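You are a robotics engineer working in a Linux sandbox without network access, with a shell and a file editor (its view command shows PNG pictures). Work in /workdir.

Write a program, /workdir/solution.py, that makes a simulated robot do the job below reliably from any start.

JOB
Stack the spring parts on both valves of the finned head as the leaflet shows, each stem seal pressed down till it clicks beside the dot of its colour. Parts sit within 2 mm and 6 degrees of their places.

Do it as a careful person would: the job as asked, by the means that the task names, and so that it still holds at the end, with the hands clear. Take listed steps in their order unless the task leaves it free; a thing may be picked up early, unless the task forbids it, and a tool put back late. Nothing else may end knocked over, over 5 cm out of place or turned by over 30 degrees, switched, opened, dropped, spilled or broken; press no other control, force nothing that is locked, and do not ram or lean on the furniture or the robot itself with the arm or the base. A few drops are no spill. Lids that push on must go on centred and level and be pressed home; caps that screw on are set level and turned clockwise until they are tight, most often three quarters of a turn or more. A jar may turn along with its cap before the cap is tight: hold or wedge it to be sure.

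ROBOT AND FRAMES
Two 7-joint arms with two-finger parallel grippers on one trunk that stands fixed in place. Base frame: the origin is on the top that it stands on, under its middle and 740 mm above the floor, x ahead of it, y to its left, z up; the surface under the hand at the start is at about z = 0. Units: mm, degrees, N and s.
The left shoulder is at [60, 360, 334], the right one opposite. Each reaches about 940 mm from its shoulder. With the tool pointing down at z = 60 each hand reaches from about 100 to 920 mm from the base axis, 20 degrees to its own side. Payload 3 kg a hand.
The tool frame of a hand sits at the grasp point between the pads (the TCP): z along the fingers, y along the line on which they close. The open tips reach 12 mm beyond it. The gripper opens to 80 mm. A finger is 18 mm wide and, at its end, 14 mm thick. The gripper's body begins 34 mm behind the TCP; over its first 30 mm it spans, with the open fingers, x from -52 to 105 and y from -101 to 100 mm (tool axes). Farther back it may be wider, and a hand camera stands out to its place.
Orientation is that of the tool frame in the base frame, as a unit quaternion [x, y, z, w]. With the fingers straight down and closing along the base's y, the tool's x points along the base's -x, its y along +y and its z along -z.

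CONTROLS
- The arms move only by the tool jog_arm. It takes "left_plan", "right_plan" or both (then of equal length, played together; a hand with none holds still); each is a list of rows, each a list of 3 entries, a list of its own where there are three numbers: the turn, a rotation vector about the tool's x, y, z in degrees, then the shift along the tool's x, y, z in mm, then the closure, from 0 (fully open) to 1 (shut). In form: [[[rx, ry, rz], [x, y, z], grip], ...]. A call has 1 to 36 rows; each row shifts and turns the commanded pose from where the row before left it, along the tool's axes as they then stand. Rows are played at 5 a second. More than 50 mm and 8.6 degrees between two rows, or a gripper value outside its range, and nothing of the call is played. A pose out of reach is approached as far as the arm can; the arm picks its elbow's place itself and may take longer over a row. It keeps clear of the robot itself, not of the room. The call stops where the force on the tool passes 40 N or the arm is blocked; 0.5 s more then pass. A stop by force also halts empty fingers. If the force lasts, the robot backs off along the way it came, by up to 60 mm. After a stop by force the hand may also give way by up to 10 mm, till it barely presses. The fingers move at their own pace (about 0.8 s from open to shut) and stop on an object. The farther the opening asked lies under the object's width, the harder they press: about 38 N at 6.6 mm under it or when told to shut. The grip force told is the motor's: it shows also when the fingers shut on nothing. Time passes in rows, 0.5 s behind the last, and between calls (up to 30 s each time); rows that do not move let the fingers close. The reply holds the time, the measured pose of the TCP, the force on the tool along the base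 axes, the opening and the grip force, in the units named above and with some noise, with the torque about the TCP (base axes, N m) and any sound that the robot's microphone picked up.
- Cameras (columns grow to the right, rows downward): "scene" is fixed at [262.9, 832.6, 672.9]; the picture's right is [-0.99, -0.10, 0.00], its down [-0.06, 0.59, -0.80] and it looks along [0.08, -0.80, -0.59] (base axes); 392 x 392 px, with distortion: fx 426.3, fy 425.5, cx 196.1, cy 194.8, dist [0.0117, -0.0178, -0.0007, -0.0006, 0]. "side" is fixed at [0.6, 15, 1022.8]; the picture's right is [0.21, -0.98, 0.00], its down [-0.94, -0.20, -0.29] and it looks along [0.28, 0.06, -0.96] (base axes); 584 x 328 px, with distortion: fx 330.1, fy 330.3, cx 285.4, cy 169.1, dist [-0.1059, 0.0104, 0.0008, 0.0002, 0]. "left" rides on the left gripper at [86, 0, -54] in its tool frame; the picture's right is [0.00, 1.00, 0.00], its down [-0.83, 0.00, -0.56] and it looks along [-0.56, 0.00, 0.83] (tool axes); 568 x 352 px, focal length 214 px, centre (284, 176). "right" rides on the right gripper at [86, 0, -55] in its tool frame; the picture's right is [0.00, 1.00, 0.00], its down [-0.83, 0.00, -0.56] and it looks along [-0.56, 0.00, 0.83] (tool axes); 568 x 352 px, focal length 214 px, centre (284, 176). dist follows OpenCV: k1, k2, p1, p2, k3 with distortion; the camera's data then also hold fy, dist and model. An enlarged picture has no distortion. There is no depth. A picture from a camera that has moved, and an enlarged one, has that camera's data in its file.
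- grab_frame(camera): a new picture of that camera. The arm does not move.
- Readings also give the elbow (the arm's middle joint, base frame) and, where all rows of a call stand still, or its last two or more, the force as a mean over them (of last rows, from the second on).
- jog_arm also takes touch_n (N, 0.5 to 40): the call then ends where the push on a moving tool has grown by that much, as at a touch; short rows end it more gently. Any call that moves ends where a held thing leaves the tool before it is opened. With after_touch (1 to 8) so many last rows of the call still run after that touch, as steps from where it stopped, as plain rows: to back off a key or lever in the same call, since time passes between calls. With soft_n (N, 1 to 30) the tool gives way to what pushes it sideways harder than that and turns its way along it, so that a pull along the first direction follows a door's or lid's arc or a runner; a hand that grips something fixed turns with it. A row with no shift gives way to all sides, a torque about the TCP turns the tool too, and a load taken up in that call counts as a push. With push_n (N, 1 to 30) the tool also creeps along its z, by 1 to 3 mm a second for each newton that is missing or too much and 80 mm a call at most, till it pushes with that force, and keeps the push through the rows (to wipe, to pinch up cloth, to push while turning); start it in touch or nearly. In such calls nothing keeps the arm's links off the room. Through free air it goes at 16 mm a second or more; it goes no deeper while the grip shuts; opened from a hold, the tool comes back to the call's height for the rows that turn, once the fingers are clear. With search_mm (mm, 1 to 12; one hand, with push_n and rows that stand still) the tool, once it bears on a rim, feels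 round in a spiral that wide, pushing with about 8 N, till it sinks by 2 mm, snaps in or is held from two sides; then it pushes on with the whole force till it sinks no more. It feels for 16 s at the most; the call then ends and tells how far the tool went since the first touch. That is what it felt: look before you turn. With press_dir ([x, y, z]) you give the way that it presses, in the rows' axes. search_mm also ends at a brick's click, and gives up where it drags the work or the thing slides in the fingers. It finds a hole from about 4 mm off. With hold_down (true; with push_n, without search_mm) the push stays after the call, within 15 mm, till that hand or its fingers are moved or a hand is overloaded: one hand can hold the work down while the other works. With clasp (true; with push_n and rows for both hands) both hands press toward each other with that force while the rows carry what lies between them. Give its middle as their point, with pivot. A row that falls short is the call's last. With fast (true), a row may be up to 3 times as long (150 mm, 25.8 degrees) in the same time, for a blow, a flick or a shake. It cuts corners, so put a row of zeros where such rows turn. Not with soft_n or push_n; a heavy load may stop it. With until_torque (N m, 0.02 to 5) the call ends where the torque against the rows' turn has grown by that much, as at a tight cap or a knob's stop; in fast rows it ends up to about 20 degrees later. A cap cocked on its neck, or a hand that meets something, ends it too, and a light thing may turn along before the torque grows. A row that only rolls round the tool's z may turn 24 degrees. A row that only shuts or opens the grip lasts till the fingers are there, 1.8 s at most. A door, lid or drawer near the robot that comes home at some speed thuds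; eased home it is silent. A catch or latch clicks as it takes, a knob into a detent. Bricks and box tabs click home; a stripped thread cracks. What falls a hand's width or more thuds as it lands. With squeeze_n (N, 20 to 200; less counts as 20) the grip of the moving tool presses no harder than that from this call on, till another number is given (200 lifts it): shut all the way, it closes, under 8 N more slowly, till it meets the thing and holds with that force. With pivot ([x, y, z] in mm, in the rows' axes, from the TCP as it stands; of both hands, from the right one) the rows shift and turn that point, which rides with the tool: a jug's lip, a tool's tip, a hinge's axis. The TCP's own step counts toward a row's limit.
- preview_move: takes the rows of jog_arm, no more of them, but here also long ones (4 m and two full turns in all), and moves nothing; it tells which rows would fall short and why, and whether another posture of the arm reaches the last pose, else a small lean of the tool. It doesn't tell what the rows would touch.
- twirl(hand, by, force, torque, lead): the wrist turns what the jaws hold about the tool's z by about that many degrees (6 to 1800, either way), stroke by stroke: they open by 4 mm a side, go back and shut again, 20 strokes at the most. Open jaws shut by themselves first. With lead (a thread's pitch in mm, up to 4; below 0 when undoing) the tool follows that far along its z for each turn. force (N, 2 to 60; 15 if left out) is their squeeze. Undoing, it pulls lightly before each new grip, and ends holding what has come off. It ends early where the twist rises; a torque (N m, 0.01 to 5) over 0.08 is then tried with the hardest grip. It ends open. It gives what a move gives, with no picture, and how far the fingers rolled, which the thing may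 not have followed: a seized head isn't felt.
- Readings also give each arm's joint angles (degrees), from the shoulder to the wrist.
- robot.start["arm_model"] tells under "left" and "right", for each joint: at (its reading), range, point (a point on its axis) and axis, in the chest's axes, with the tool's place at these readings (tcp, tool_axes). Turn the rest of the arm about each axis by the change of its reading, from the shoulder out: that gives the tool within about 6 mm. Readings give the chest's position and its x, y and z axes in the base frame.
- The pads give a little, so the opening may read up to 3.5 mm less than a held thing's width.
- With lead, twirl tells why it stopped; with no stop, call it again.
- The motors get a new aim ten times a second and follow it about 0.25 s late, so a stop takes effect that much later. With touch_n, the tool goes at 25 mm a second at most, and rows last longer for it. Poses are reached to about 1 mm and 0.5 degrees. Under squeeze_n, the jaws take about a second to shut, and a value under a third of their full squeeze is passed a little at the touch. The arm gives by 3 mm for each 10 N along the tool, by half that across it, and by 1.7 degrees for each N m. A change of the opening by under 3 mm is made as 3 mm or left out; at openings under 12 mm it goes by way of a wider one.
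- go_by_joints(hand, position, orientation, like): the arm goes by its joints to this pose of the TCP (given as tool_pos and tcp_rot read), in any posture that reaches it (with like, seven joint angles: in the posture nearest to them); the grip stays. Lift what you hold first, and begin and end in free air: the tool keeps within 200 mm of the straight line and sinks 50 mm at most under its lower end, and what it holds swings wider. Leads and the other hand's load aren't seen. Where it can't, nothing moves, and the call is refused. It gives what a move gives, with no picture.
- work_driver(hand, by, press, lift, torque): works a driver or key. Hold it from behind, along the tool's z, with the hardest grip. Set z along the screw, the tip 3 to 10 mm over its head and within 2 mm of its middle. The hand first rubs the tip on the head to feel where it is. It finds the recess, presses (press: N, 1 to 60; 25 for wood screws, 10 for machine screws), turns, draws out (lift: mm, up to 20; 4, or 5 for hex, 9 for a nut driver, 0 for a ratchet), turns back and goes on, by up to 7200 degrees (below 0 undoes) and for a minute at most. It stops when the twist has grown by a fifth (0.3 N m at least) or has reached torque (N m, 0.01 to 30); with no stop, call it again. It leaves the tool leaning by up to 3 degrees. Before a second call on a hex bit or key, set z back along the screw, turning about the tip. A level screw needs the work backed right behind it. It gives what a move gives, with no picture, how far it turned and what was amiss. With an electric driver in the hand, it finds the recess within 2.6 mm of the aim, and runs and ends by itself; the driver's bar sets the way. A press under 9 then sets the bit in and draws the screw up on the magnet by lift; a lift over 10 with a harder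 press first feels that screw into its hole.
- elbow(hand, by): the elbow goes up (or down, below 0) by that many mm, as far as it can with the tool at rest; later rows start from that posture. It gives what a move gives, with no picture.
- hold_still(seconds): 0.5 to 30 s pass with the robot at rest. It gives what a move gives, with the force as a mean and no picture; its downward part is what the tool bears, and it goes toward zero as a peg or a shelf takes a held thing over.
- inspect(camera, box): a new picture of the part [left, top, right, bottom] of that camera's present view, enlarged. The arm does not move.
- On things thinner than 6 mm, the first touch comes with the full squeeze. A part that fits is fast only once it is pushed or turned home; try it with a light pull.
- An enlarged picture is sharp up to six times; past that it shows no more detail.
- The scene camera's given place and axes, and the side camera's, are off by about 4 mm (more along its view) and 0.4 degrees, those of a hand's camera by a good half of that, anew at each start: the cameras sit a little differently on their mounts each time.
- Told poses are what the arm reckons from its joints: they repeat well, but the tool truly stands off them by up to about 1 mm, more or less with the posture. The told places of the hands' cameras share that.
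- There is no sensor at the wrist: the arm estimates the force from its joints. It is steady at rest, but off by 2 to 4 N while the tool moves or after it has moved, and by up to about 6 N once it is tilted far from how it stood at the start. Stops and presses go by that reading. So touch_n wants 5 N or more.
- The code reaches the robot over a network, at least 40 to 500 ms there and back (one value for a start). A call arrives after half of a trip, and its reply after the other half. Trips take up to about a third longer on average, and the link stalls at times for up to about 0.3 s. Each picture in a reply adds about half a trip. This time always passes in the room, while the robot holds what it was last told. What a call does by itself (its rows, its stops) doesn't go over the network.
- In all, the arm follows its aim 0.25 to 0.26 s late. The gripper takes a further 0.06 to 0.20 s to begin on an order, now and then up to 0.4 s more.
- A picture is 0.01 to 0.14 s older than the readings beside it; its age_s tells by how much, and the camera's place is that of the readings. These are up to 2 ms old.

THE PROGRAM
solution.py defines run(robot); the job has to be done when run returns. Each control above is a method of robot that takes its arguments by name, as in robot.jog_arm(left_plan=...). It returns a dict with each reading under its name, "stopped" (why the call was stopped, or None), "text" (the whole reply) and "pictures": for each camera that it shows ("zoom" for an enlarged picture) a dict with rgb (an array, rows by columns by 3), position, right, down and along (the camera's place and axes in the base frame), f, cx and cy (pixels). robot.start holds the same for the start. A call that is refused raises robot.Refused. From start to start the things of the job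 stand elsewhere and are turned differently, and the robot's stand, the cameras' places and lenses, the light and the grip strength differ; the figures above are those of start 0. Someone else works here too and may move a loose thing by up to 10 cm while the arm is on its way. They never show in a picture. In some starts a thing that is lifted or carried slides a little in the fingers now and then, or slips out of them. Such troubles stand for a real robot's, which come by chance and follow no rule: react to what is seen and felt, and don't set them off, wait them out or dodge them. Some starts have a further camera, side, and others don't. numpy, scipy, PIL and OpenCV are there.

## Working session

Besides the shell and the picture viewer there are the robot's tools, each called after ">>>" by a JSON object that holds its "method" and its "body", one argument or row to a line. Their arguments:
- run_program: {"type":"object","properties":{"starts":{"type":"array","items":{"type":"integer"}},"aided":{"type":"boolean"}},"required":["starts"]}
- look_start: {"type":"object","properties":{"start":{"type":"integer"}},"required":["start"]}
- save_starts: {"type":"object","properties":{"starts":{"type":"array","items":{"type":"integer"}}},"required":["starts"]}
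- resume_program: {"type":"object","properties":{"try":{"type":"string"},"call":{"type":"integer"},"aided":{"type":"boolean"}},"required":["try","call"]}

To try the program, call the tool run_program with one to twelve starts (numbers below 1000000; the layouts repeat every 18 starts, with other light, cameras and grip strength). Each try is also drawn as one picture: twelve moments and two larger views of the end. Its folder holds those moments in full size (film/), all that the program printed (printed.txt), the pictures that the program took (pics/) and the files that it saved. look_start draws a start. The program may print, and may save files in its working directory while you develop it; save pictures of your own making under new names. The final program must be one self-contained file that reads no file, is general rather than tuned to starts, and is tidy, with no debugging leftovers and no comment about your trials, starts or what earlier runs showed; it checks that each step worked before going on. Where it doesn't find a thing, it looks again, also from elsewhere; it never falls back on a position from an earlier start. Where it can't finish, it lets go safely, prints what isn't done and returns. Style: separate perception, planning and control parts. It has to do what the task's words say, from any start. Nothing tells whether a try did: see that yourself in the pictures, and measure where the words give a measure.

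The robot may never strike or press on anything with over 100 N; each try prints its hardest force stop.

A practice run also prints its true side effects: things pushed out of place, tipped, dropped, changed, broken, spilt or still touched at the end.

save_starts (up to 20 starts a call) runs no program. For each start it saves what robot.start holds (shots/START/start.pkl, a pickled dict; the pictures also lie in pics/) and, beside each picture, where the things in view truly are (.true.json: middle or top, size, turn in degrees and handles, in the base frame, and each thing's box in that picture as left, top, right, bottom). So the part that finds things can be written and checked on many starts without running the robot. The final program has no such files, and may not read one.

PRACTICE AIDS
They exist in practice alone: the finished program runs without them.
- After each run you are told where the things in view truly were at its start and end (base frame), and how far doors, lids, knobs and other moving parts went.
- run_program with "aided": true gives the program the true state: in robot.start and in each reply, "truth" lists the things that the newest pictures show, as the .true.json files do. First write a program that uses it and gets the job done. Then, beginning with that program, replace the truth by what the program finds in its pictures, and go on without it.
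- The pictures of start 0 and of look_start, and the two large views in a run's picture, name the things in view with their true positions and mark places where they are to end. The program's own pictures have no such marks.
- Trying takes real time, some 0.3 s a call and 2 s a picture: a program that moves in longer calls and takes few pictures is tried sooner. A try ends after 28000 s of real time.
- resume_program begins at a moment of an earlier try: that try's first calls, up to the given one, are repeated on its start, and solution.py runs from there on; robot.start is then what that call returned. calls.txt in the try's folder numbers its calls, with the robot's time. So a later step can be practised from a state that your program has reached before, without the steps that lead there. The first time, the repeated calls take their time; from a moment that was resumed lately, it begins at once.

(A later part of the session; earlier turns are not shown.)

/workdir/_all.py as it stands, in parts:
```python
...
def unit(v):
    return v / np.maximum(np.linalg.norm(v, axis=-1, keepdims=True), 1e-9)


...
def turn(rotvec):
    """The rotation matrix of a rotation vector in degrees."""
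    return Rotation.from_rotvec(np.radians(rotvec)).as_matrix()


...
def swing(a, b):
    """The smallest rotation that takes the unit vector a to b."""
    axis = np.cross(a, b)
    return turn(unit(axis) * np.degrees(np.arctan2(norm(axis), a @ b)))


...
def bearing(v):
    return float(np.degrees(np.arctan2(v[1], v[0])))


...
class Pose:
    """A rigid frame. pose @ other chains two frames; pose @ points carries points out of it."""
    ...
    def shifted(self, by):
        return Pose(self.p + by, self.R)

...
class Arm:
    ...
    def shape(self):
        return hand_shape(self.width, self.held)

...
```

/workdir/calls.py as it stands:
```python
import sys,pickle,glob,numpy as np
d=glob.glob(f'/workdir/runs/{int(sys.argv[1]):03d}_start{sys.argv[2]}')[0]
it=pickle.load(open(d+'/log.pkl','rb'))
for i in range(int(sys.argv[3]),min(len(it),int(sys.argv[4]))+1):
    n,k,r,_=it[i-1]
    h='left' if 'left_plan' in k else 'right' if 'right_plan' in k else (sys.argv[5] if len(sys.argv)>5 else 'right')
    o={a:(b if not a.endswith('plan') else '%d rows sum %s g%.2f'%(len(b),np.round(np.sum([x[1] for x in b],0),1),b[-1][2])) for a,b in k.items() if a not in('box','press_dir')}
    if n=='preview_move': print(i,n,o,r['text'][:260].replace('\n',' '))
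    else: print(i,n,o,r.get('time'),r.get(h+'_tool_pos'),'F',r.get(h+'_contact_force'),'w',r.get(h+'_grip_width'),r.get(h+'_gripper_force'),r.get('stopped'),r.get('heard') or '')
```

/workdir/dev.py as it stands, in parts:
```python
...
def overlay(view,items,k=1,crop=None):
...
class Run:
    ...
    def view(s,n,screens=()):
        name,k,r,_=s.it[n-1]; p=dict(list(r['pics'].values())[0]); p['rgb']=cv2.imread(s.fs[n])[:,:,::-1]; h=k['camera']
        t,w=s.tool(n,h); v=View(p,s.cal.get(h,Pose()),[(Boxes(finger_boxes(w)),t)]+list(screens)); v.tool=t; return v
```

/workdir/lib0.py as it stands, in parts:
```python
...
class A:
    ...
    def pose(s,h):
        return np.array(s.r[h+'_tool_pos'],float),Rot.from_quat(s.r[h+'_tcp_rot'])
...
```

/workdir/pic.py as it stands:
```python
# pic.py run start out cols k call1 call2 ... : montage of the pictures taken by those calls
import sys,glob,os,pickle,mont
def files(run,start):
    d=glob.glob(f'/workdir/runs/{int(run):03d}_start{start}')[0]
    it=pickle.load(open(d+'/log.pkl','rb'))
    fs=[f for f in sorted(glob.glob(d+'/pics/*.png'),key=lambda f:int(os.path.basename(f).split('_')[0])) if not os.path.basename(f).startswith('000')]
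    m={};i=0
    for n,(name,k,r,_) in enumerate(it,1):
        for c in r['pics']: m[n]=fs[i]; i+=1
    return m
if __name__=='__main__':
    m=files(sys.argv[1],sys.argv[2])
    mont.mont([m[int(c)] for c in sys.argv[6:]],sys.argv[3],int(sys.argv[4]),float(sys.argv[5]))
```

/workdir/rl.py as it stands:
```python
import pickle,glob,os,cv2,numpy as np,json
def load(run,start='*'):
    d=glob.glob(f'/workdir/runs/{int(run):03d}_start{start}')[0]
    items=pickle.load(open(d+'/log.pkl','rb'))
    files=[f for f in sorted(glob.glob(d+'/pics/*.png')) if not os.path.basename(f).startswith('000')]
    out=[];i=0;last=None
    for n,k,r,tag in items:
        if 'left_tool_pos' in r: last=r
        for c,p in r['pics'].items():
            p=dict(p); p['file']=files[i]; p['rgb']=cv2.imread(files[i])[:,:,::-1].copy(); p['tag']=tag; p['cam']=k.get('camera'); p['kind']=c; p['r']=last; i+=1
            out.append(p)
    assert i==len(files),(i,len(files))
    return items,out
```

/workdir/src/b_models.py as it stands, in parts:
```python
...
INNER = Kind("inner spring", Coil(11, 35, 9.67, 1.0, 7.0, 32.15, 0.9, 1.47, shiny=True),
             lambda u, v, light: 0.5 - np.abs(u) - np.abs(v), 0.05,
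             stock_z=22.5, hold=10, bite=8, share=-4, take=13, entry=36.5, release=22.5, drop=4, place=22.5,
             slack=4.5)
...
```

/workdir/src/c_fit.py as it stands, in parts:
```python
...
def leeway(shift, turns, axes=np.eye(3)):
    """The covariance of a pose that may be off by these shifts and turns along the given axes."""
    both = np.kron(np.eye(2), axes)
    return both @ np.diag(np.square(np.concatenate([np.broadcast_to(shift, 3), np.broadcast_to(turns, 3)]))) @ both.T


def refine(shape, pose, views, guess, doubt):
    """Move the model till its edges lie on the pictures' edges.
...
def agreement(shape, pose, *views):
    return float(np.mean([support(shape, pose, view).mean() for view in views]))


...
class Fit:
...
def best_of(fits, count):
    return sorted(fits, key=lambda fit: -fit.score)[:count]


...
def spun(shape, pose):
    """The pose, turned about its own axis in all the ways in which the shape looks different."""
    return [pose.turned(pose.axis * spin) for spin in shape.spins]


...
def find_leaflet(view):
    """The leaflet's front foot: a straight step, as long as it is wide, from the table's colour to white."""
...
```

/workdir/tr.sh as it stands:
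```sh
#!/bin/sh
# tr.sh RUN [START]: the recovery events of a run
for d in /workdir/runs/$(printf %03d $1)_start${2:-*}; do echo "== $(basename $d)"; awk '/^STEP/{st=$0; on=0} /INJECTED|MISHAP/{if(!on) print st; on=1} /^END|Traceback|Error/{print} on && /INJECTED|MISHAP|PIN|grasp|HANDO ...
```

View /workdir/v/a.png

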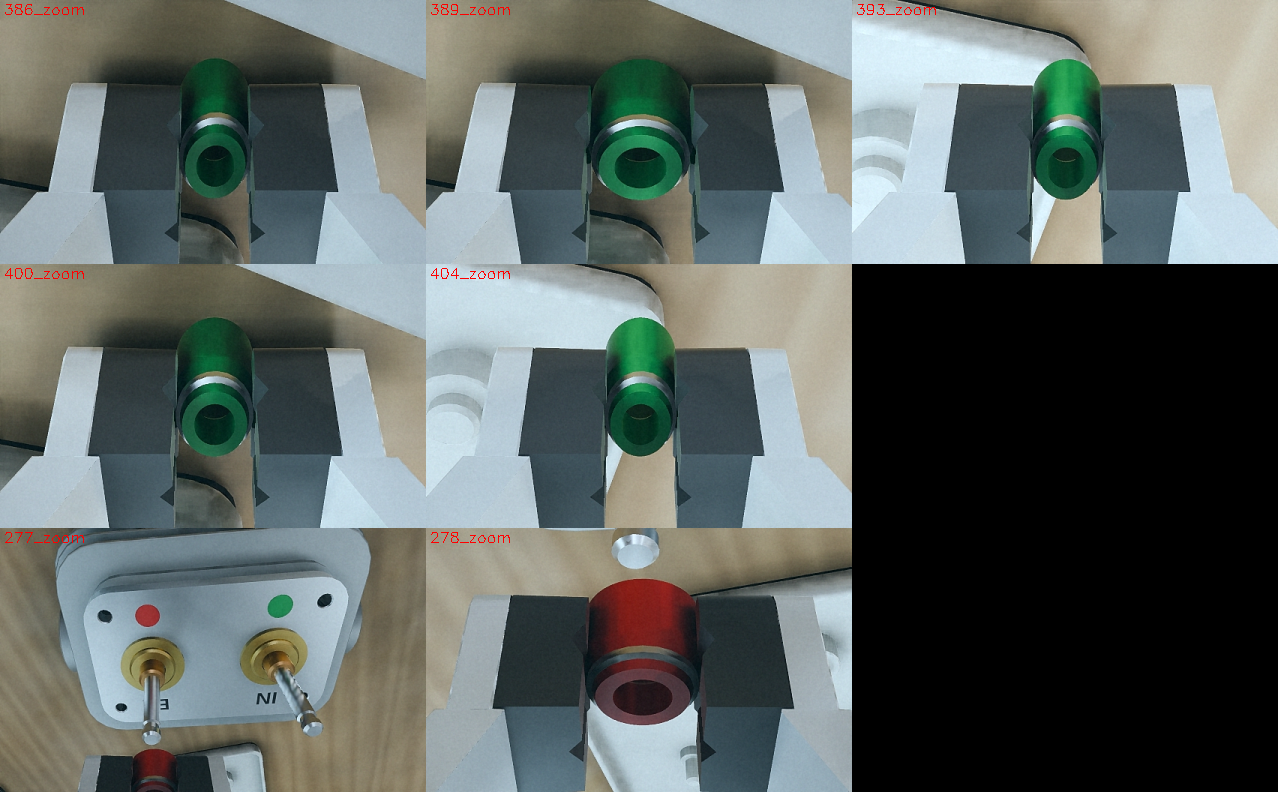

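```bash
cd /workdir && ./tr.sh 23 1 | head -52; awk '/#226/,/#240/' runs/023_start3/trace.txt | cut -c1-170; python calls.py 23 3 224 238 | cut -c1-200
```

```text
== 023_start1
STEP seat red #3 t [4.8]
 INJECTED DROP #95 1 11 [271.4 154.2 112.56]
!! MISHAP #96 the seat slipped out of the fingers
 #115 PIN seat OK s 0.76 t 0.29 [271.76 154.13 15.96] lean 0.2 px 4.7
 grasp #119 right [271.76 154.13 23.96] yaw 105 tilt 0 open 12 inhand [0. 0. 8.] slant 0 bite 2.5
STEP inner red #210 t [253.7]
 INJECTED DROP #237 11 13 [295.94 -4.46 145.61]
!! MISHAP #238 the inner slipped out of the fingers
 #258 PIN inner no s 0.23 t -0.60 [ 259.13 -226.15 9.5 ] lean 22.4 px 3.9
 #266 PIN inner no s 0.44 t -0.06 [ 311.88 -299.24 19.11] lean 3.7 px 4.3
 #274 PIN inner no s 0.43 t -0.12 [ 255.31 -296.71 19.94] lean 1.5 px 4.3
 #282 PIN inner no s 0.49 t -0.19 [ 312.22 -298.39 20.69] lean 5.3 px 3.9
 #297 PIN inner no s 0.40 t -0.07 [ 254.9 -296.58 22.48] lean 6.7 px 4.0
 #332 PIN inner no s 0.42 t -0.18 [ 311.13 -297.91 23.67] lean 2.6 px 4.2
 #340 PIN inner no s 0.45 t -0.07 [ 255.28 -295.51 21.49] lean 3.7 px 4.2
 #348 PIN inner no s 0.17 t 0.05 [ 264.85 -163.28 -0.39] lean 56.9 px 3.5
 grasp #366 left [ 314.59 -228.55 32.5 ] yaw -210 tilt 0 open 12 inhand [ 0. 0. 10.] slant 0 bite 18.8
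 INJECTED DROP #373 6 14 [ 309.34 -138.54 145.77]
!! MISHAP #374 the inner slipped out of the fingers
 #394 PIN inner no s 0.24 t -0.43 [ 312.38 -229.39 4.04] lean 22.7 px 3.8
 #402 PIN inner no s 0.37 t 0.45 [ 325.06 -127.75 8.54] lean 83.1 px 3.8
 #410 PIN inner no s 0.41 t -0.09 [ 252.91 -295.6 22.92] lean 6.2 px 4.3
 #418 PIN inner no s 0.38 t -0.07 [ 310.83 -299.68 17.94] lean 3.6 px 4.2
 #433 PIN inner no s 0.44 t -0.12 [ 311.02 -299.34 21.98] lean 6.2 px 4.0
 #441 PIN inner no s 0.46 t -0.10 [ 255.47 -295.17 24.65] lean 7.3 px 4.1
 #455 PIN inner no s 0.15 t 0.07 [ 272.39 -159.06 5.49] lean 73.0 px 3.6
!! MISHAP #469 the inner can't be found
 #488 PIN inner no s 0.25 t -0.44 [ 312.85 -229.59 4.27] lean 23.5 px 3.8
 #496 PIN inner no s 0.44 t -0.13 [ 255.41 -295.5 23.11] lean 4.8 px 4.4
 #504 PIN inner no s 0.36 t 0.45 [ 325.27 -127.14 8.71] lean 82.8 px 3.8
 #512 PIN inner no s 0.43 t -0.04 [ 310.85 -298.73 19.1 ] lean 2.5 px 4.3
 #527 PIN inner no s 0.42 t -0.11 [ 255.25 -296.03 22.55] lean 6.8 px 4.0
 #535 PIN inner no s 0.44 t -0.09 [ 310.04 -298.46 21.65] lean 2.3 px 4.0
 #549 PIN inner no s 0.43 t -0.05 [ 309.91 -299.96 20.65] lean 6.9 px 4.1
 #557 PIN inner no s 0.43 t -0.12 [ 254.91 -296.23 19.39] lean 6.0 px 4.1
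!! MISHAP #571 the inner can't be found
 #590 PIN inner no s 0.26 t -0.42 [ 311.79 -229.35 2.86] lean 22.8 px 3.8
 #598 PIN inner no s 0.36 t 0.45 [ 325.74 -127.36 9.01] lean 82.8 px 3.9
 #606 PIN inner no s 0.44 t -0.05 [ 256.02 -296.26 21.28] lean 2.6 px 4.3
 #614 PIN inner no s 0.44 t -0.04 [ 312.7 -299.06 21.58] lean 2.2 px 4.3
 #629 PIN inner no s 0.44 t -0.15 [ 310.85 -298.52 23.79] lean 4.6 px 4.0
 #637 PIN inner no s 0.44 t 0.01 [ 255.14 -295.61 24.3 ] lean 5.0 px 4.0
 #651 PIN inner no s 0.44 t -0.08 [ 312.21 -298.98 18.89] lean 3.9 px 4.1
 #659 PIN inner no s 0.14 t 0.06 [ 251.04 -164.56 24.95] lean 66.9 px 3.9
!! MISHAP #673 the inner can't be found
 #692 PIN inner no s 0.27 t -0.36 [ 307.98 -229.01 2.59] lean 23.6 px 3.8
 #700 PIN inner no s 0.36 t 0.45 [ 325.1 -128.07 10. ] lean 77.8 px 3.9
 #708 PIN inner no s 0.44 t -0.11 [ 311.18 -298.47 21.59] lean 1.2 px 4.3
 #716 PIN inner no s 0.43 t -0.12 [ 254.77 -295.93 17.52] lean 3.7 px 4.2
 #731 PIN inner no s 0.42 t -0.15 [ 311.09 -299.23 22.06] lean 5.2 px 4.0
 #739 PIN inner no s 0.49 t -0.13 [ 255.24 -295.16 24.47] lean 6.9 px 4.1
224 preview_move {'right_plan': '12 rows sum [-249.2  257.1    1.4] g0.46'} every row is in reach
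225 jog_arm {'right_plan': '24 rows sum [-249.2  257.1    1.4] g0.46'} 316.3 [456.2, 181.9, 134.8] F [-1.3, 0.1, 1.5] w 43.1 0.1 None 
226 hold_still {'seconds': 0.6} 317.7 [456.0, 181.8, 134.5] F [-1.3, 0.1, 1.3] w 43.1 0.1 None 
227 inspect {'camera': 'right'} None None F None w None None None 
228 preview_move {'right_plan': '8 rows sum [ 20.    8.7 117.2] g0.46'} every row is in reach
229 jog_arm {'right_plan': '12 rows sum [-7.4  9.5  3.1] g0.46'} 330.3 [462.5, 193.6, 130.8] F [-0.3, 1.2, 1.5] w 43.1 0.1 None 
230 jog_arm {'right_plan': '2 rows sum [20.1  0.  70.3] g0.46', 'touch_n': 9} 334.0 [462.5, 193.7, 57.6] F [-0.8, 0.4, 1.1] w 43.1 0.0 None 
231 hold_still {'seconds': 0.6} 335.4 [462.4, 193.8, 57.9] F [-0.8, 0.4, 1.0] w 43.1 0.1 None 
232 inspect {'camera': 'right'} None None F None w None None None 
233 jog_arm {'right_plan': '2 rows sum [ 8.1 -0.4 43.9] g0.46', 'touch_n': 8} 338.6 [465.4, 191.4, 14.7] F [-1.0, 1.0, 2.6] w 42.9 0.1 None 
234 jog_arm {'right_plan': '2 rows sum [0. 0. 0.] g1.00'} 340.1 [466.6, 190.8, 14.6] F [-0.2, -1.4, 3.9] w 28.9 36.8 None 
235 hold_still {'seconds': 0.6} 341.6 [466.6, 190.8, 14.6] F [-0.1, -1.5, 3.9] w 28.9 37.3 None 
236 jog_arm {'right_plan': '3 rows sum [-15.3  -0.2 -52.8] g1.00'} 343.0 [466.0, 190.9, 68.0] F [1.1, 0.8, 1.0] w 28.9 36.9 None 
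237 preview_move {'right_plan': '8 rows sum [ 152.  -252.5  -42.6] g1.00'} every row is in reach
238 jog_arm {'right_plan': '15 rows sum [ 130.8 -230.5 -102.2] g0.46'} 347.2 [309.5, -58.3, 139.7] F [-0.1, -0.4, 0.8] w 42.9 0.1 None thud
```

```bash
cd /workdir && grep -E "^ survey|head OK" runs/023_start1/trace.txt | sed -n 20,30p; python calls.py 23 1 374 400 left | grep -E "grab|inspect"; python pic.py 23 1 v/b.png 3 0.8 383 398 402;  ls runs/023_start3/film; python - <<'EOF'
import cv2,numpy as np,glob
b=cv2.imread('/workdir/v/b.png'); f=cv2.imread('/workdir/runs/023_start3/film.png'); print(f.shape)
f=cv2.resize(f,None,fx=b.shape[1]/f.shape[1],fy=b.shape[1]/f.shape[1],interpolation=cv2.INTER_AREA)
cv2.imwrite('/workdir/v/a.png',np.vstack([b,f]))
EOF
```

```text
   #137 head OK s 0.87 [282.82  -3.75  57.97] 54.37 px 2.9
   #151 head OK s 0.86 [282.89  -3.77  57.85] 54.40 px 2.8
   #160 head OK s 0.87 [282.92  -3.86  57.94] 54.38 px 2.8
   #174 head OK s 0.89 [282.7   -3.8   57.99] 54.40 px 2.8
   #185 head OK s 0.87 [283.05  -3.44  57.93] 54.49 px 2.8
   #199 head OK s 0.86 [282.68  -3.61  57.96] 54.51 px 2.8
   #209 head OK s 0.86 [282.64  -3.39  57.98] 54.49 px 2.8
 survey left #218
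   #223 head OK s 0.93 [283.45  -3.55  58.01] 54.49 px 2.7
 survey left #242
   #247 head OK s 0.92 [283.51  -3.43  57.99] 54.50 px 2.7
382 grab_frame {'camera': 'left'} None None F None w None None None 
383 inspect {'camera': 'left'} None None F None w None None None 
384 inspect {'camera': 'left'} None None F None w None None None 
385 inspect {'camera': 'left'} None None F None w None None None 
386 inspect {'camera': 'left'} None None F None w None None None 
390 inspect {'camera': 'left'} None None F None w None None None 
394 inspect {'camera': 'left'} None None F None w None None None 
398 inspect {'camera': 'left'} None None F None w None None None 
00_0s.png
01_37s.png
02_73s.png
03_107s.png
04_154s.png
05_221s.png
06_347s.png
07_483s.png
08_628s.png
09_737s.png
10_866s.png
11_977s.png
(1000, 1280, 3)
```

View /workdir/v/a.png

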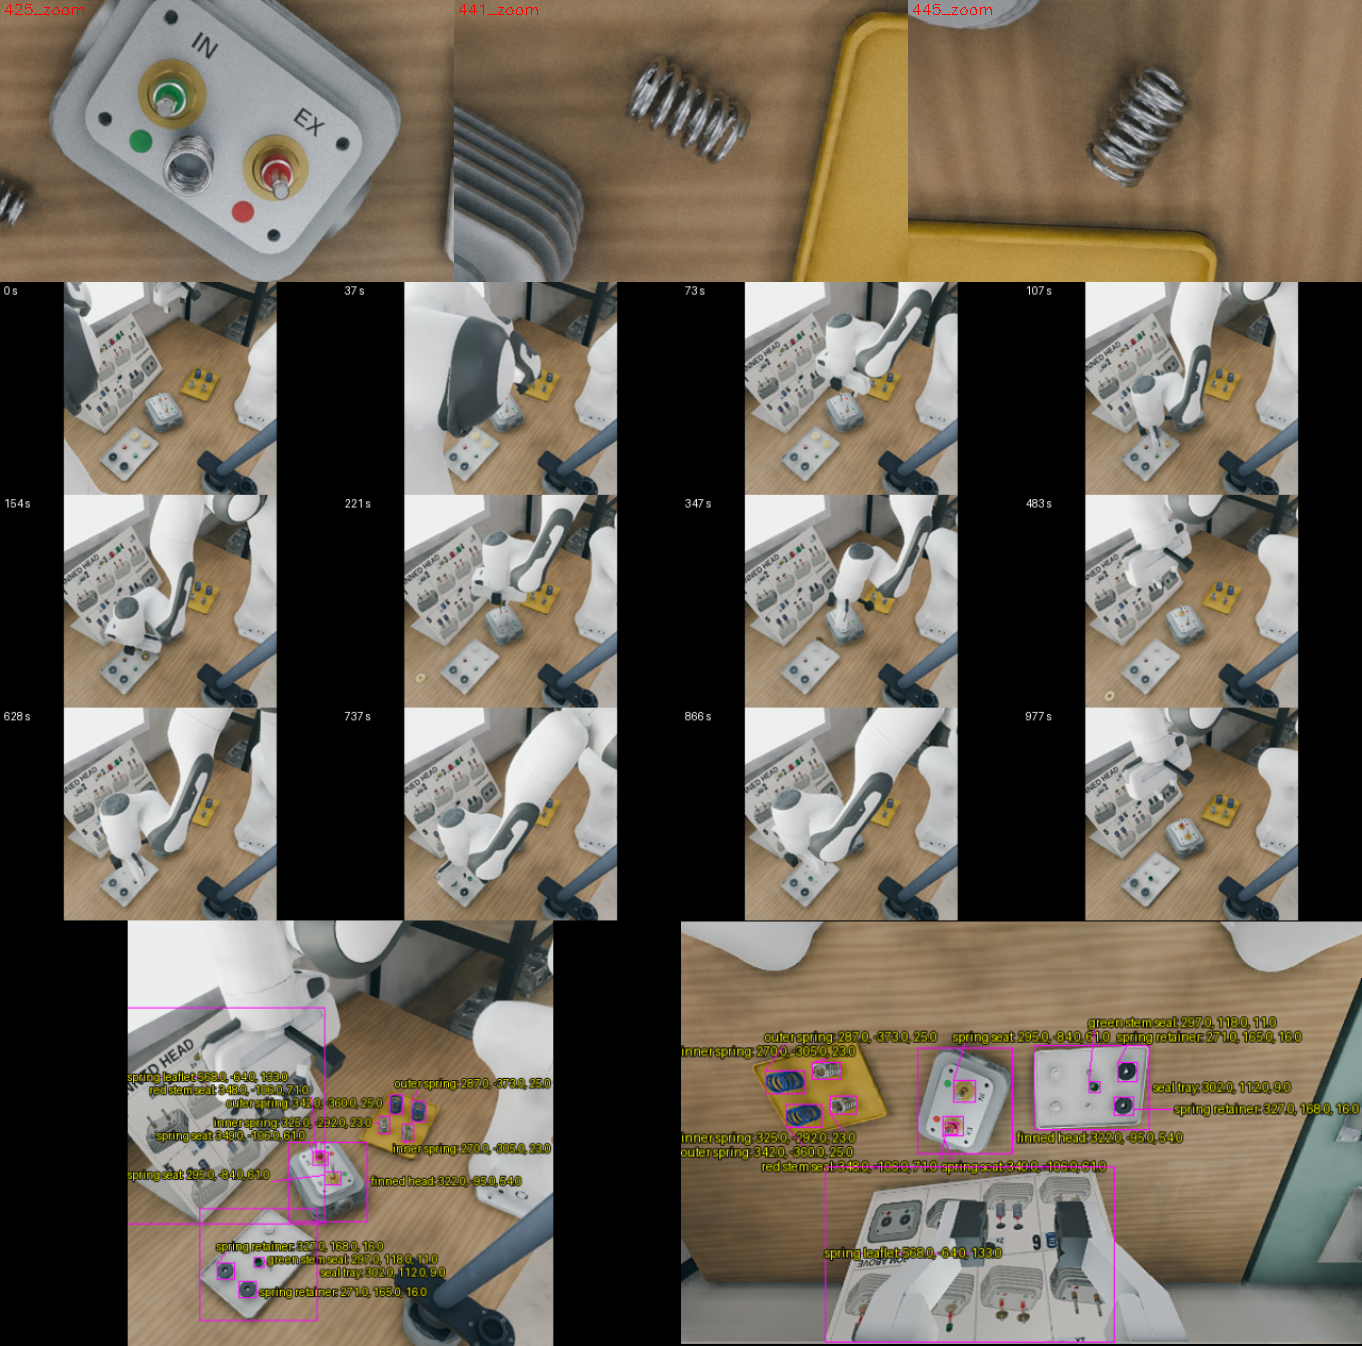

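```bash
cd /workdir && cat > t_i2.py <<'EOF'
from dev import *
R=Run(23,1); sh=INNER.shape
for pair in ((398,402),(500,504)):
    vs=[R.view(n) for n in pair]
    f=[x for x in R.fits if x[0]==pair[1]][0]; P=Pose(f[2],f[3]); print('found',P.p,P.axis,agreement(sh,P,*vs))
    ax=unit(P.axis*(1,1,0)); out=[]
    for dy in (-6,0,6):
      for g in spun(sh,Pose((324.3,-127.2,10.8),turn(Z*dy)@swing(Z,ax))):
        for d in (-1.4,1.4):
            g2=g.shifted(ax*d); p=refine(sh,g2,vs,g2,leeway(2,6)); out.append(Fit(p,agreement(sh,p,*vs)))
    for b in best_of(out,3): print('  ',b.pose.p,b.pose.axis,'%.2f'%b.score,[round(agreement(sh,b.pose,v),2) for v in vs])
b=best_of(out,1)[0]
cv2.imwrite('v/a.png',np.hstack([overlay(v,[(sh,q)],3,26) for q in (P,b.pose) for v in vs][:4]))
R=Run(23,3)
for n,(name,k,r,_) in enumerate(R.it,1):
    if name=='grab_frame':
        l=find_leaflet(R.view(n)); print(n,k['camera'],l and (l.p,round(bearing(l.R[:,0]),1)))
EOF
python t_i2.py
```

```text
found [ 325.06 -127.75    8.54] [-0.51 -0.85  0.12] 0.37185526565902827
   [ 324.25 -128.55   10.56] [-0.51 -0.86  0.03] 0.34 [0.36, 0.33]
   [ 324.16 -128.49   10.77] [-0.49 -0.87  0.  ] 0.34 [0.36, 0.32]
   [ 324.08 -128.58   10.85] [-0.5  -0.87 -0.  ] 0.33 [0.36, 0.31]
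found [ 325.27 -127.14    8.71] [-0.51 -0.85  0.12] 0.35976385224055163
   [ 324.26 -128.53   10.59] [-0.51 -0.86  0.02] 0.35 [0.4, 0.3]
   [ 325.23 -126.44   10.17] [-0.52 -0.86  0.03] 0.34 [0.36, 0.32]
   [ 324.1  -128.57   10.7 ] [-0.51 -0.86  0.01] 0.34 [0.39, 0.29]
10 left (array([466., -80.,   0.]), 9.0)
42 right (array([468., -82.,   0.]), 9.0)
70 right (array([466., -78.,   0.]), 9.0)
103 right (array([468., -84.,   0.]), 9.0)
137 right (array([468., -84.,   0.]), 9.0)
184 right (array([468., -86.,   0.]), 9.0)
247 right (array([470., -80.,   0.]), 9.0)
299 right (array([474., -80.,   0.]), 7.5)
309 right (array([474., -68.,   0.]), 7.5)
342 right (array([474., -76.,   0.]), 7.5)
401 right (array([474., -74.,   0.]), 7.5)
449 right (array([474., -74.,   0.]), 7.5)
485 right (array([474., -74.,   0.]), 7.5)
513 right (array([474., -76.,   0.]), 7.5)
541 right (array([474., -76.,   0.]), 7.5)
569 right (array([474., -76.,   0.]), 7.5)
597 right (array([474., -76.,   0.]), 7.5)
625 right (array([474., -74.,   0.]), 7.5)
```

View /workdir/v/a.png

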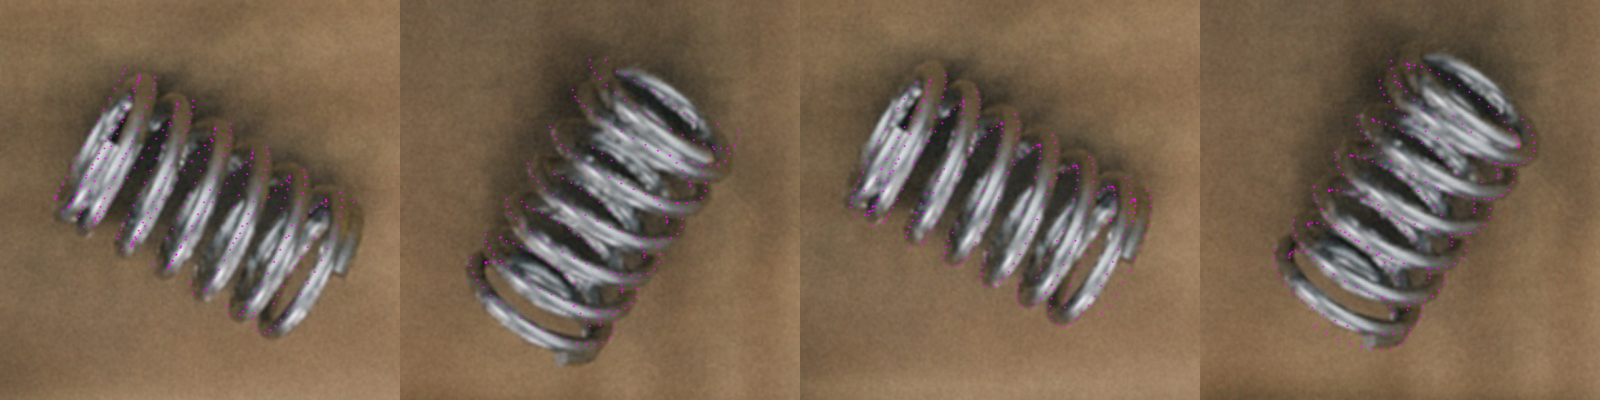

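```bash
cd /workdir; ls; wc -l src/*; cat mk.sh x.sh tr.sh; cat src/a_geometry.py src/b_models.py
```

```text
_all.py
cal14.npz
cal8_left.npy
cal8_right.npy
calls.py
dd.py
dev.py
geo.py
lib0.py
mk.sh
mont.py
pic.py
pics
pins.pkl
rl.py
runs
shots
solution.py
src
src_v1
start0
t_a.py
t_ba.py
t_ba2.py
t_c.py
t_d.py
t_drop.py
t_e.py
t_f.py
t_g.py
t_g2.py
t_g3.py
t_h.py
t_head.py
t_i.py
t_i2.py
t_list.py
t_m.py
t_m2.py
t_m3.py
t_m4.py
t_m5.py
t_mont.py
t_n.py
t_o.py
t_p.py
t_s.py
t_t.py
t_v.py
t_x.py
tr.sh
v
x.sh
  100 src/a_geometry.py
  245 src/b_models.py
  405 src/c_fit.py
  370 src/d_plan.py
  154 src/e_arm.py
  376 src/f_job.py
  101 src/z_dev.py
 1751 total
#!/bin/sh
# mk.sh final | mk.sh [chance of an injected drop per carry]
cd /workdir
if [ "$1" = final ]; then cat src/[a-y]_*.py > solution.py; else cat src/[a-z]_*.py | sed "s/__INJECT__/${1:-0}/" > solution.py; fi
python -c "import solution" && wc -l solution.py
#!/bin/sh
# x.sh FILE: solution.py = library + an experiment's run()
cd /workdir; cat src/[a-y]_*.py "$1" > solution.py
#!/bin/sh
# tr.sh RUN [START]: the recovery events of a run
for d in /workdir/runs/$(printf %03d $1)_start${2:-*}; do echo "== $(basename $d)"; awk '/^STEP/{st=$0; on=0} /INJECTED|MISHAP/{if(!on) print st; on=1} /^END|Traceback|Error/{print} on && /INJECTED|MISHAP|PIN|grasp|HANDOVER|handed|SETDOWN|search/' $d/trace.txt | sed 's/  */ /g; s/spring //; s/stem //' | cut -c1-150; done
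"""Stack the spring parts on both valves of the finned head.

The leaflet's order is: seats, stem seals (each pressed till it clicks, beside the dot of its
colour), inner springs, outer springs, retainers.

The file has five parts: geometry, the models of the things, perception (pictures to poses),
planning (poses to clear ways) and control (the arms, and the job itself).
Units are mm, degrees, N and s. Poses are in the base frame unless a name says otherwise.
"""
from contextlib import suppress
from dataclasses import dataclass
from functools import cached_property
from itertools import combinations, product

import cv2
import numpy as np
from scipy.optimize import least_squares
from scipy.spatial.transform import Rotation


# ======================================================================================
# Geometry
# ======================================================================================

X, Y, Z = np.eye(3)


def vec(*values):
    return np.array(values, float)


def unit(v):
    return v / np.maximum(np.linalg.norm(v, axis=-1, keepdims=True), 1e-9)


def norm(v):
    return float(np.linalg.norm(v))


def turn(rotvec):
    """The rotation matrix of a rotation vector in degrees."""
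    return Rotation.from_rotvec(np.radians(rotvec)).as_matrix()


def rotvec(matrix):
    return np.degrees(Rotation.from_matrix(matrix).as_rotvec())


def swing(a, b):
    """The smallest rotation that takes the unit vector a to b."""
    axis = np.cross(a, b)
    return turn(unit(axis) * np.degrees(np.arctan2(norm(axis), a @ b)))


def angle_between(a, b):
    return float(np.degrees(np.arccos(np.clip(a @ b, -1, 1))))


def bearing(v):
    return float(np.degrees(np.arctan2(v[1], v[0])))


def wrapped(angle):
    return (angle + 180.0) % 360.0 - 180.0


class Pose:
    """A rigid frame. pose @ other chains two frames; pose @ points carries points out of it."""

    def __init__(self, p=(0, 0, 0), R=None):
        self.p = np.array(p, float)
        self.R = np.eye(3) if R is None else np.array(R, float)

    def __matmul__(self, other):
        if isinstance(other, Pose):
            return Pose(self.R @ other.p + self.p, self.R @ other.R)
        return np.asarray(other, float) @ self.R.T + self.p

    def inv(self):
        return Pose(-self.R.T @ self.p, self.R.T)

    def shifted(self, by):
        return Pose(self.p + by, self.R)

    def turned(self, by):
        """Turned about its own origin by a rotation vector in the outer frame."""
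        return Pose(self.p, turn(by) @ self.R)

    @property
    def axis(self):
        return self.R[:, 2]

    @property
    def lean(self):
        """The angle between its z and the vertical."""
        return angle_between(self.axis, Z)

    def flipped(self):
        return Pose(self.p, self.R * (1, -1, -1))


# ======================================================================================
# Models. Each shape tells which points are inside it and which edges it shows to an eye,
# both in its own frame.
# ======================================================================================

def circle(radius, centre, count):
    """Points on a level circle, and the tangents there."""
    a = np.arange(count) * 2 * np.pi / count
    c, s, zero = np.cos(a), np.sin(a), np.zeros(count)
    return centre + radius * np.stack([c, s, zero], 1), np.stack([-s, c, zero], 1)


def joined(curves):
    return tuple(np.concatenate(parts) for parts in zip(*curves))


class Shape:
    """It lies within a cylinder of its radius and height about its frame's origin."""

    @property
    def extent(self):
        return float(np.hypot(self.radius, self.height / 2))

    @property
    def is_flat(self):
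        return self.height < self.radius


class Turned(Shape):
    """A solid of revolution, from its section: corners (radius, z), z from its underside."""

    GRAIN = 0.05
    spins, reversible = (0,), False

    def __init__(self, section):
        section = np.array(section, float)
        self.radius, self.height = section[:, 0].max(), np.ptp(section[:, 1])
        self.section = section - (0, self.height / 2)
        size = np.ceil(vec(self.height, self.radius) / self.GRAIN).astype(int) + 2
        filled = cv2.fillPoly(np.zeros(size, np.uint8), [np.rint(section / self.GRAIN).astype(np.int32)], 1)
        self.filled = cv2.erode(filled, np.ones((3, 3)), borderValue=0).astype(bool)
        self.wall = np.sort(self.section[self.section[:, 0] == self.radius, 1])

    def inside(self, q):
        row = np.rint((q[..., 2] + self.height / 2) / self.GRAIN).astype(int)
        col = np.rint(np.hypot(q[..., 0], q[..., 1]) / self.GRAIN).astype(int)
        rows, cols = self.filled.shape
        return self.filled[np.clip(row, 0, rows - 1), np.clip(col, 0, cols - 1)]

    def edges(self, eye, up):
        curves = [circle(r, z * Z, int(16 + 3.5 * r)) for r, z in self.section]
        distance = np.hypot(eye[0], eye[1])
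        if np.ptp(self.wall) > 5 and distance > 2 * self.radius:
            for side in (-1, 1):
                a = np.arctan2(eye[1], eye[0]) + side * np.arccos(self.radius / distance)
                line = [(self.radius * np.cos(a), self.radius * np.sin(a), z)
                        for z in np.arange(self.wall[0] + 0.5, self.wall[1])]
                curves.append((np.array(line), np.tile(Z, (len(line), 1))))
        return joined(curves)

    def skin(self, eye):
        """Points amid its faces."""
        middles = (self.section + np.roll(self.section, 1, 0)) / 2
        lengths = np.linalg.norm(self.section - np.roll(self.section, 1, 0), axis=1)
        return np.concatenate([circle(r, z * Z, int(r * length / 2) + 1)[0]
                               for (r, z), length in zip(middles, lengths)])


class Coil(Shape):
    """A right-handed spring. The wire's middle line climbs by rise; its end turns climb less."""

    spins, reversible = tuple(range(0, 360, 20)), True

    def __init__(self, radius, height, middle, wire, turns, rise, end_turns, end_rise, shiny=False):
        self.radius, self.height, self.middle, self.wire = radius, height, middle, wire
        self.turns, self.shiny, self.wall = turns, shiny, vec(-height / 2, height / 2)
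        self.knots = (vec(0, end_turns, turns - end_turns, turns),
                      vec(0, end_rise, rise - end_rise, rise) - rise / 2)
        t = np.arange(0.02, turns, 1 / 37)
        self.line = self.at(t)
        self.tangents = unit(self.at(t + 0.01) - self.at(t - 0.01))

    def at(self, t):
        a = 2 * np.pi * t
        return np.stack([self.middle * np.cos(a), self.middle * np.sin(a), np.interp(t, *self.knots)], -1)

    def inside(self, q):
        phase = np.arctan2(q[..., 1], q[..., 0]) / (2 * np.pi) % 1
        t = np.rint(np.interp(q[..., 2], *self.knots[::-1]) - phase) + phase
        t += 1.0 * (t < 0) - 1.0 * (t > self.turns)
        across = np.hypot(q[..., 0], q[..., 1]) - self.middle
        return np.hypot(across, q[..., 2] - np.interp(t, *self.knots)) < 0.93 * self.wire

    def edges(self, eye, up):
        out = unit(np.cross(self.tangents, eye - self.line))
        out, line, tangents = joined([(side * out, self.line, self.tangents) for side in (-1, 1)])
        keep = (out @ up > -0.2) | (not self.shiny)     # a shiny wire's underside mirrors the ground
        return (line + self.wire * out)[keep], tangents[keep]

    def skin(self, eye):
        return self.line + self.wire * unit(eye - self.line)


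class Boxes(Shape):
    """Boxes along the frame's axes, each as its ranges in x, y and z."""

    def __init__(self, ranges):
        ranges = np.sort(np.array(ranges, float), axis=2)
        self.middles, self.halves = ranges.mean(2), np.ptp(ranges, axis=2) / 2
        signs = np.array([(x, y, z) for x in (-1, 1) for y in (-1, 1) for z in (-1, 1)])
        self.corners = (self.middles[:, None] + signs * self.halves[:, None]).reshape(-1, 3)
        self.radius, self.height = np.linalg.norm(self.corners, axis=1).max(), 0.0

    def inside(self, q):
        return np.all(np.abs(q[..., None, :] - self.middles) < self.halves, -1).any(-1)

    def distance(self, q):
        beyond = np.abs(q[..., None, :] - self.middles) - self.halves
        return (np.linalg.norm(np.maximum(beyond, 0), axis=-1) + np.minimum(beyond.max(-1), 0)).min(-1)


TIP, PAD = 12.0, 9.0                            # the fingers' reach beyond the TCP, and half their width
FULL_OPENING = 80.0
HAND_BODY = [((-32, 32), (-102, 102), (-100, -34)),
             ((-53, 0), (-45, 45), (-100, -42)),
             ((0, 107), (-40, 40), (-110, -45)),
             ((-60, 60), (-60, 60), (-280, -100))]


def finger_boxes(opening, travel=0.0):
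    """The room that the fingers take up as each shuts by that travel."""
    half = opening / 2
    return [box for side in (-1, 1) for box in (
        ((-PAD - 0.3, PAD + 0.3), side * vec(half - travel - 0.4, half + 14.5), (-7, TIP + 0.3)),
        ((-11, 11), side * vec(half - travel + 7, half + 28), (-37, -7)))]


DECK_Z = 58.0                                   # the head's top face over the table
STEM_TOP = 49.0                                 # over the deck
VALVES = {"red": vec(29, 0, 0), "green": vec(-29, 0, 0)}
DOTS = {colour: valve + (0, -26, 0.15) for colour, valve in VALVES.items()}
LEAFLET_WIDTH, LEAFLET_TOP = 420.0, vec(135, 0, 265)    # its top, from the middle of its front foot


class Head(Shape):
    """The finned head: origin amid the deck, x from the green valve to the red one."""

    radius, height = 34.0, 100.0
    holes = [vec(x, y, -0.35) for x in (-48, 48) for y in (-27, 27)]

    def inside(self, q):
        r, z = np.hypot(np.abs(q[..., 0]) - VALVES["red"][0], q[..., 1]), q[..., 2]
        return (z > 0) & (z < STEM_TOP + 1) & (r < np.where(z < 15, 7, 4.5))

    def edges(self, eye, up):
        return joined([circle(5.3, dot, 48) for dot in DOTS.values()]
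                      + [circle(2.97, hole, 20) for hole in self.holes])


HEAD = Head()


@dataclass(frozen=True, eq=False)
class Kind:
    """A kind of part. Heights are those of its middle."""
    name: str
    shape: object
    tint: object        # how well a colour (red over green, green over blue, lightness) suits it
    least_tint: float
    stock_z: float      # its height in its tray
    hold: float         # how far over its middle the TCP grips it
    bite: float         # the least length of its wall that the pads need
    share: float        # how far up from its middle the fingers may reach when they pass it on
    take: float         # how far over its middle the other hand's TCP then grips it
    entry: float        # its height over the deck when it comes to the first close fit
    release: float      # its height over the deck when the fingers let it go
    drop: float         # how far short of that they may let it go
    place: float        # its height over the deck when it is in place
    slack: float = 1.8  # how far from that height it may seem to be


def seal_kind(colour, tint):
    section = [(6.1, 0), (7.47, 0), (7.47, 8.5), (7, 9.9), (6.2, 11.2), (5.75, 12), (3.55, 12), (3.55, 7), (6.1, 7)]
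    return Kind(f"{colour} stem seal", Turned(section), tint, 0.25, stock_z=11, hold=8, bite=3.5, share=-1.2,
                take=11.6, entry=48, release=13, drop=8, place=13)


SEAT = Kind("spring seat",
            Turned([(6.2, 0), (15.45, 0), (15.45, 2.5), (11.08, 2.5), (11.08, 4), (10.08, 5), (6.2, 5)]),
            lambda u, v, light: np.minimum(v - u, 0.3) + np.minimum(light + 0.1, 0), -0.1,
            stock_z=15.5, hold=8, bite=1.2, share=4, take=8, entry=16.5, release=2.5, drop=2.5, place=2.5)
SEALS = {"red": seal_kind("red", lambda u, v, light: u - np.abs(v)),
         "green": seal_kind("green", lambda u, v, light: -u + np.minimum(v, 0))}
INNER = Kind("inner spring", Coil(11, 35, 9.67, 1.0, 7.0, 32.15, 0.9, 1.47, shiny=True),
             lambda u, v, light: 0.5 - np.abs(u) - np.abs(v), 0.05,
             stock_z=22.5, hold=10, bite=8, share=-4, take=13, entry=36.5, release=22.5, drop=4, place=22.5,
             slack=4.5)
OUTER = Kind("outer spring", Coil(15, 40, 13.09, 1.73, 5.6, 37.3, 1.08, 3.4),
             lambda u, v, light: np.minimum(-v, 0.1 - u), 0.2,
             stock_z=25, hold=12, bite=8, share=-4, take=13, entry=60, release=22.5, drop=4, place=22.5)
RETAINER = Kind("spring retainer",
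                Turned([(3.9, 0), (8.5, 0), (8.5, 6), (14.43, 6), (14.43, 8.5), (14.05, 9), (5.13, 9)]),
                lambda u, v, light: -0.5 * light - np.abs(u + 0.1) - np.abs(v + 0.05), -0.25,
                stock_z=15.5, hold=10, bite=1.5, share=7, take=10, entry=53.5, release=45.5, drop=2.5, place=41)


class Tray(Shape):
    """A tray: origin under its middle, x along it. Rows of two pegs hold the parts."""

    HALF, RIM, FLOOR = vec(90, 65), 10.0, 5.0
    radius, height = 0.0, 0.0

    def __init__(self, *rows):
        """Each row is its x, its kinds, and the radius and the top of each step of its pegs."""
        self.slots = [(vec(x, y, 0), kinds) for x, kinds, _ in rows for y in (-28, 28)]
        self.steps = [(vec(x, y, top), radius) for x, _, steps in rows for y in (-28, 28) for radius, top in steps]

    def inside(self, q):
        return np.zeros(q.shape[:-1], bool)

    def outline(self, inset, corner):
        """Points and tangents along the rim's top, that far in from its outside, but for the corners."""
        curves = []
        for (along, across), side in product(((0, 1), (1, 0)), (-1, 1)):
            t, tangent = np.arange(corner - self.HALF[along], self.HALF[along] - corner + 1, 2.5), np.eye(3)[along]
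            points = t[:, None] * tangent + side * (self.HALF[across] - inset) * np.eye(3)[across] + self.RIM * Z
            curves.append((points, np.tile(tangent, (len(t), 1))))
        return joined(curves)

    def edges(self, eye, up):
        return joined([self.outline(0, 12), self.outline(3, 12)] + [circle(r, top, 20) for top, r in self.steps])

    def points(self):
        """Points on all that stands out of its floor."""
        return np.concatenate([self.outline(0, 3)[0], self.outline(3, 3)[0]]
                              + [circle(r, top, 16)[0] for top, r in self.steps])


TRAYS = [Tray((-55, [SEAT], [(10, 13), (5.7, 18)]), (0, list(SEALS.values()), [(5.3, 10), (3, 17)]),
              (55, [RETAINER], [(7.5, 11), (3, 18)])),
         Tray((-35, [INNER], [(7.6, 15)]), (35, [OUTER], [(10.3, 15)]))]

STEPS = [(kind or SEALS[colour], colour) for kind in (SEAT, None, INNER, OUTER, RETAINER) for colour in VALVES]
```

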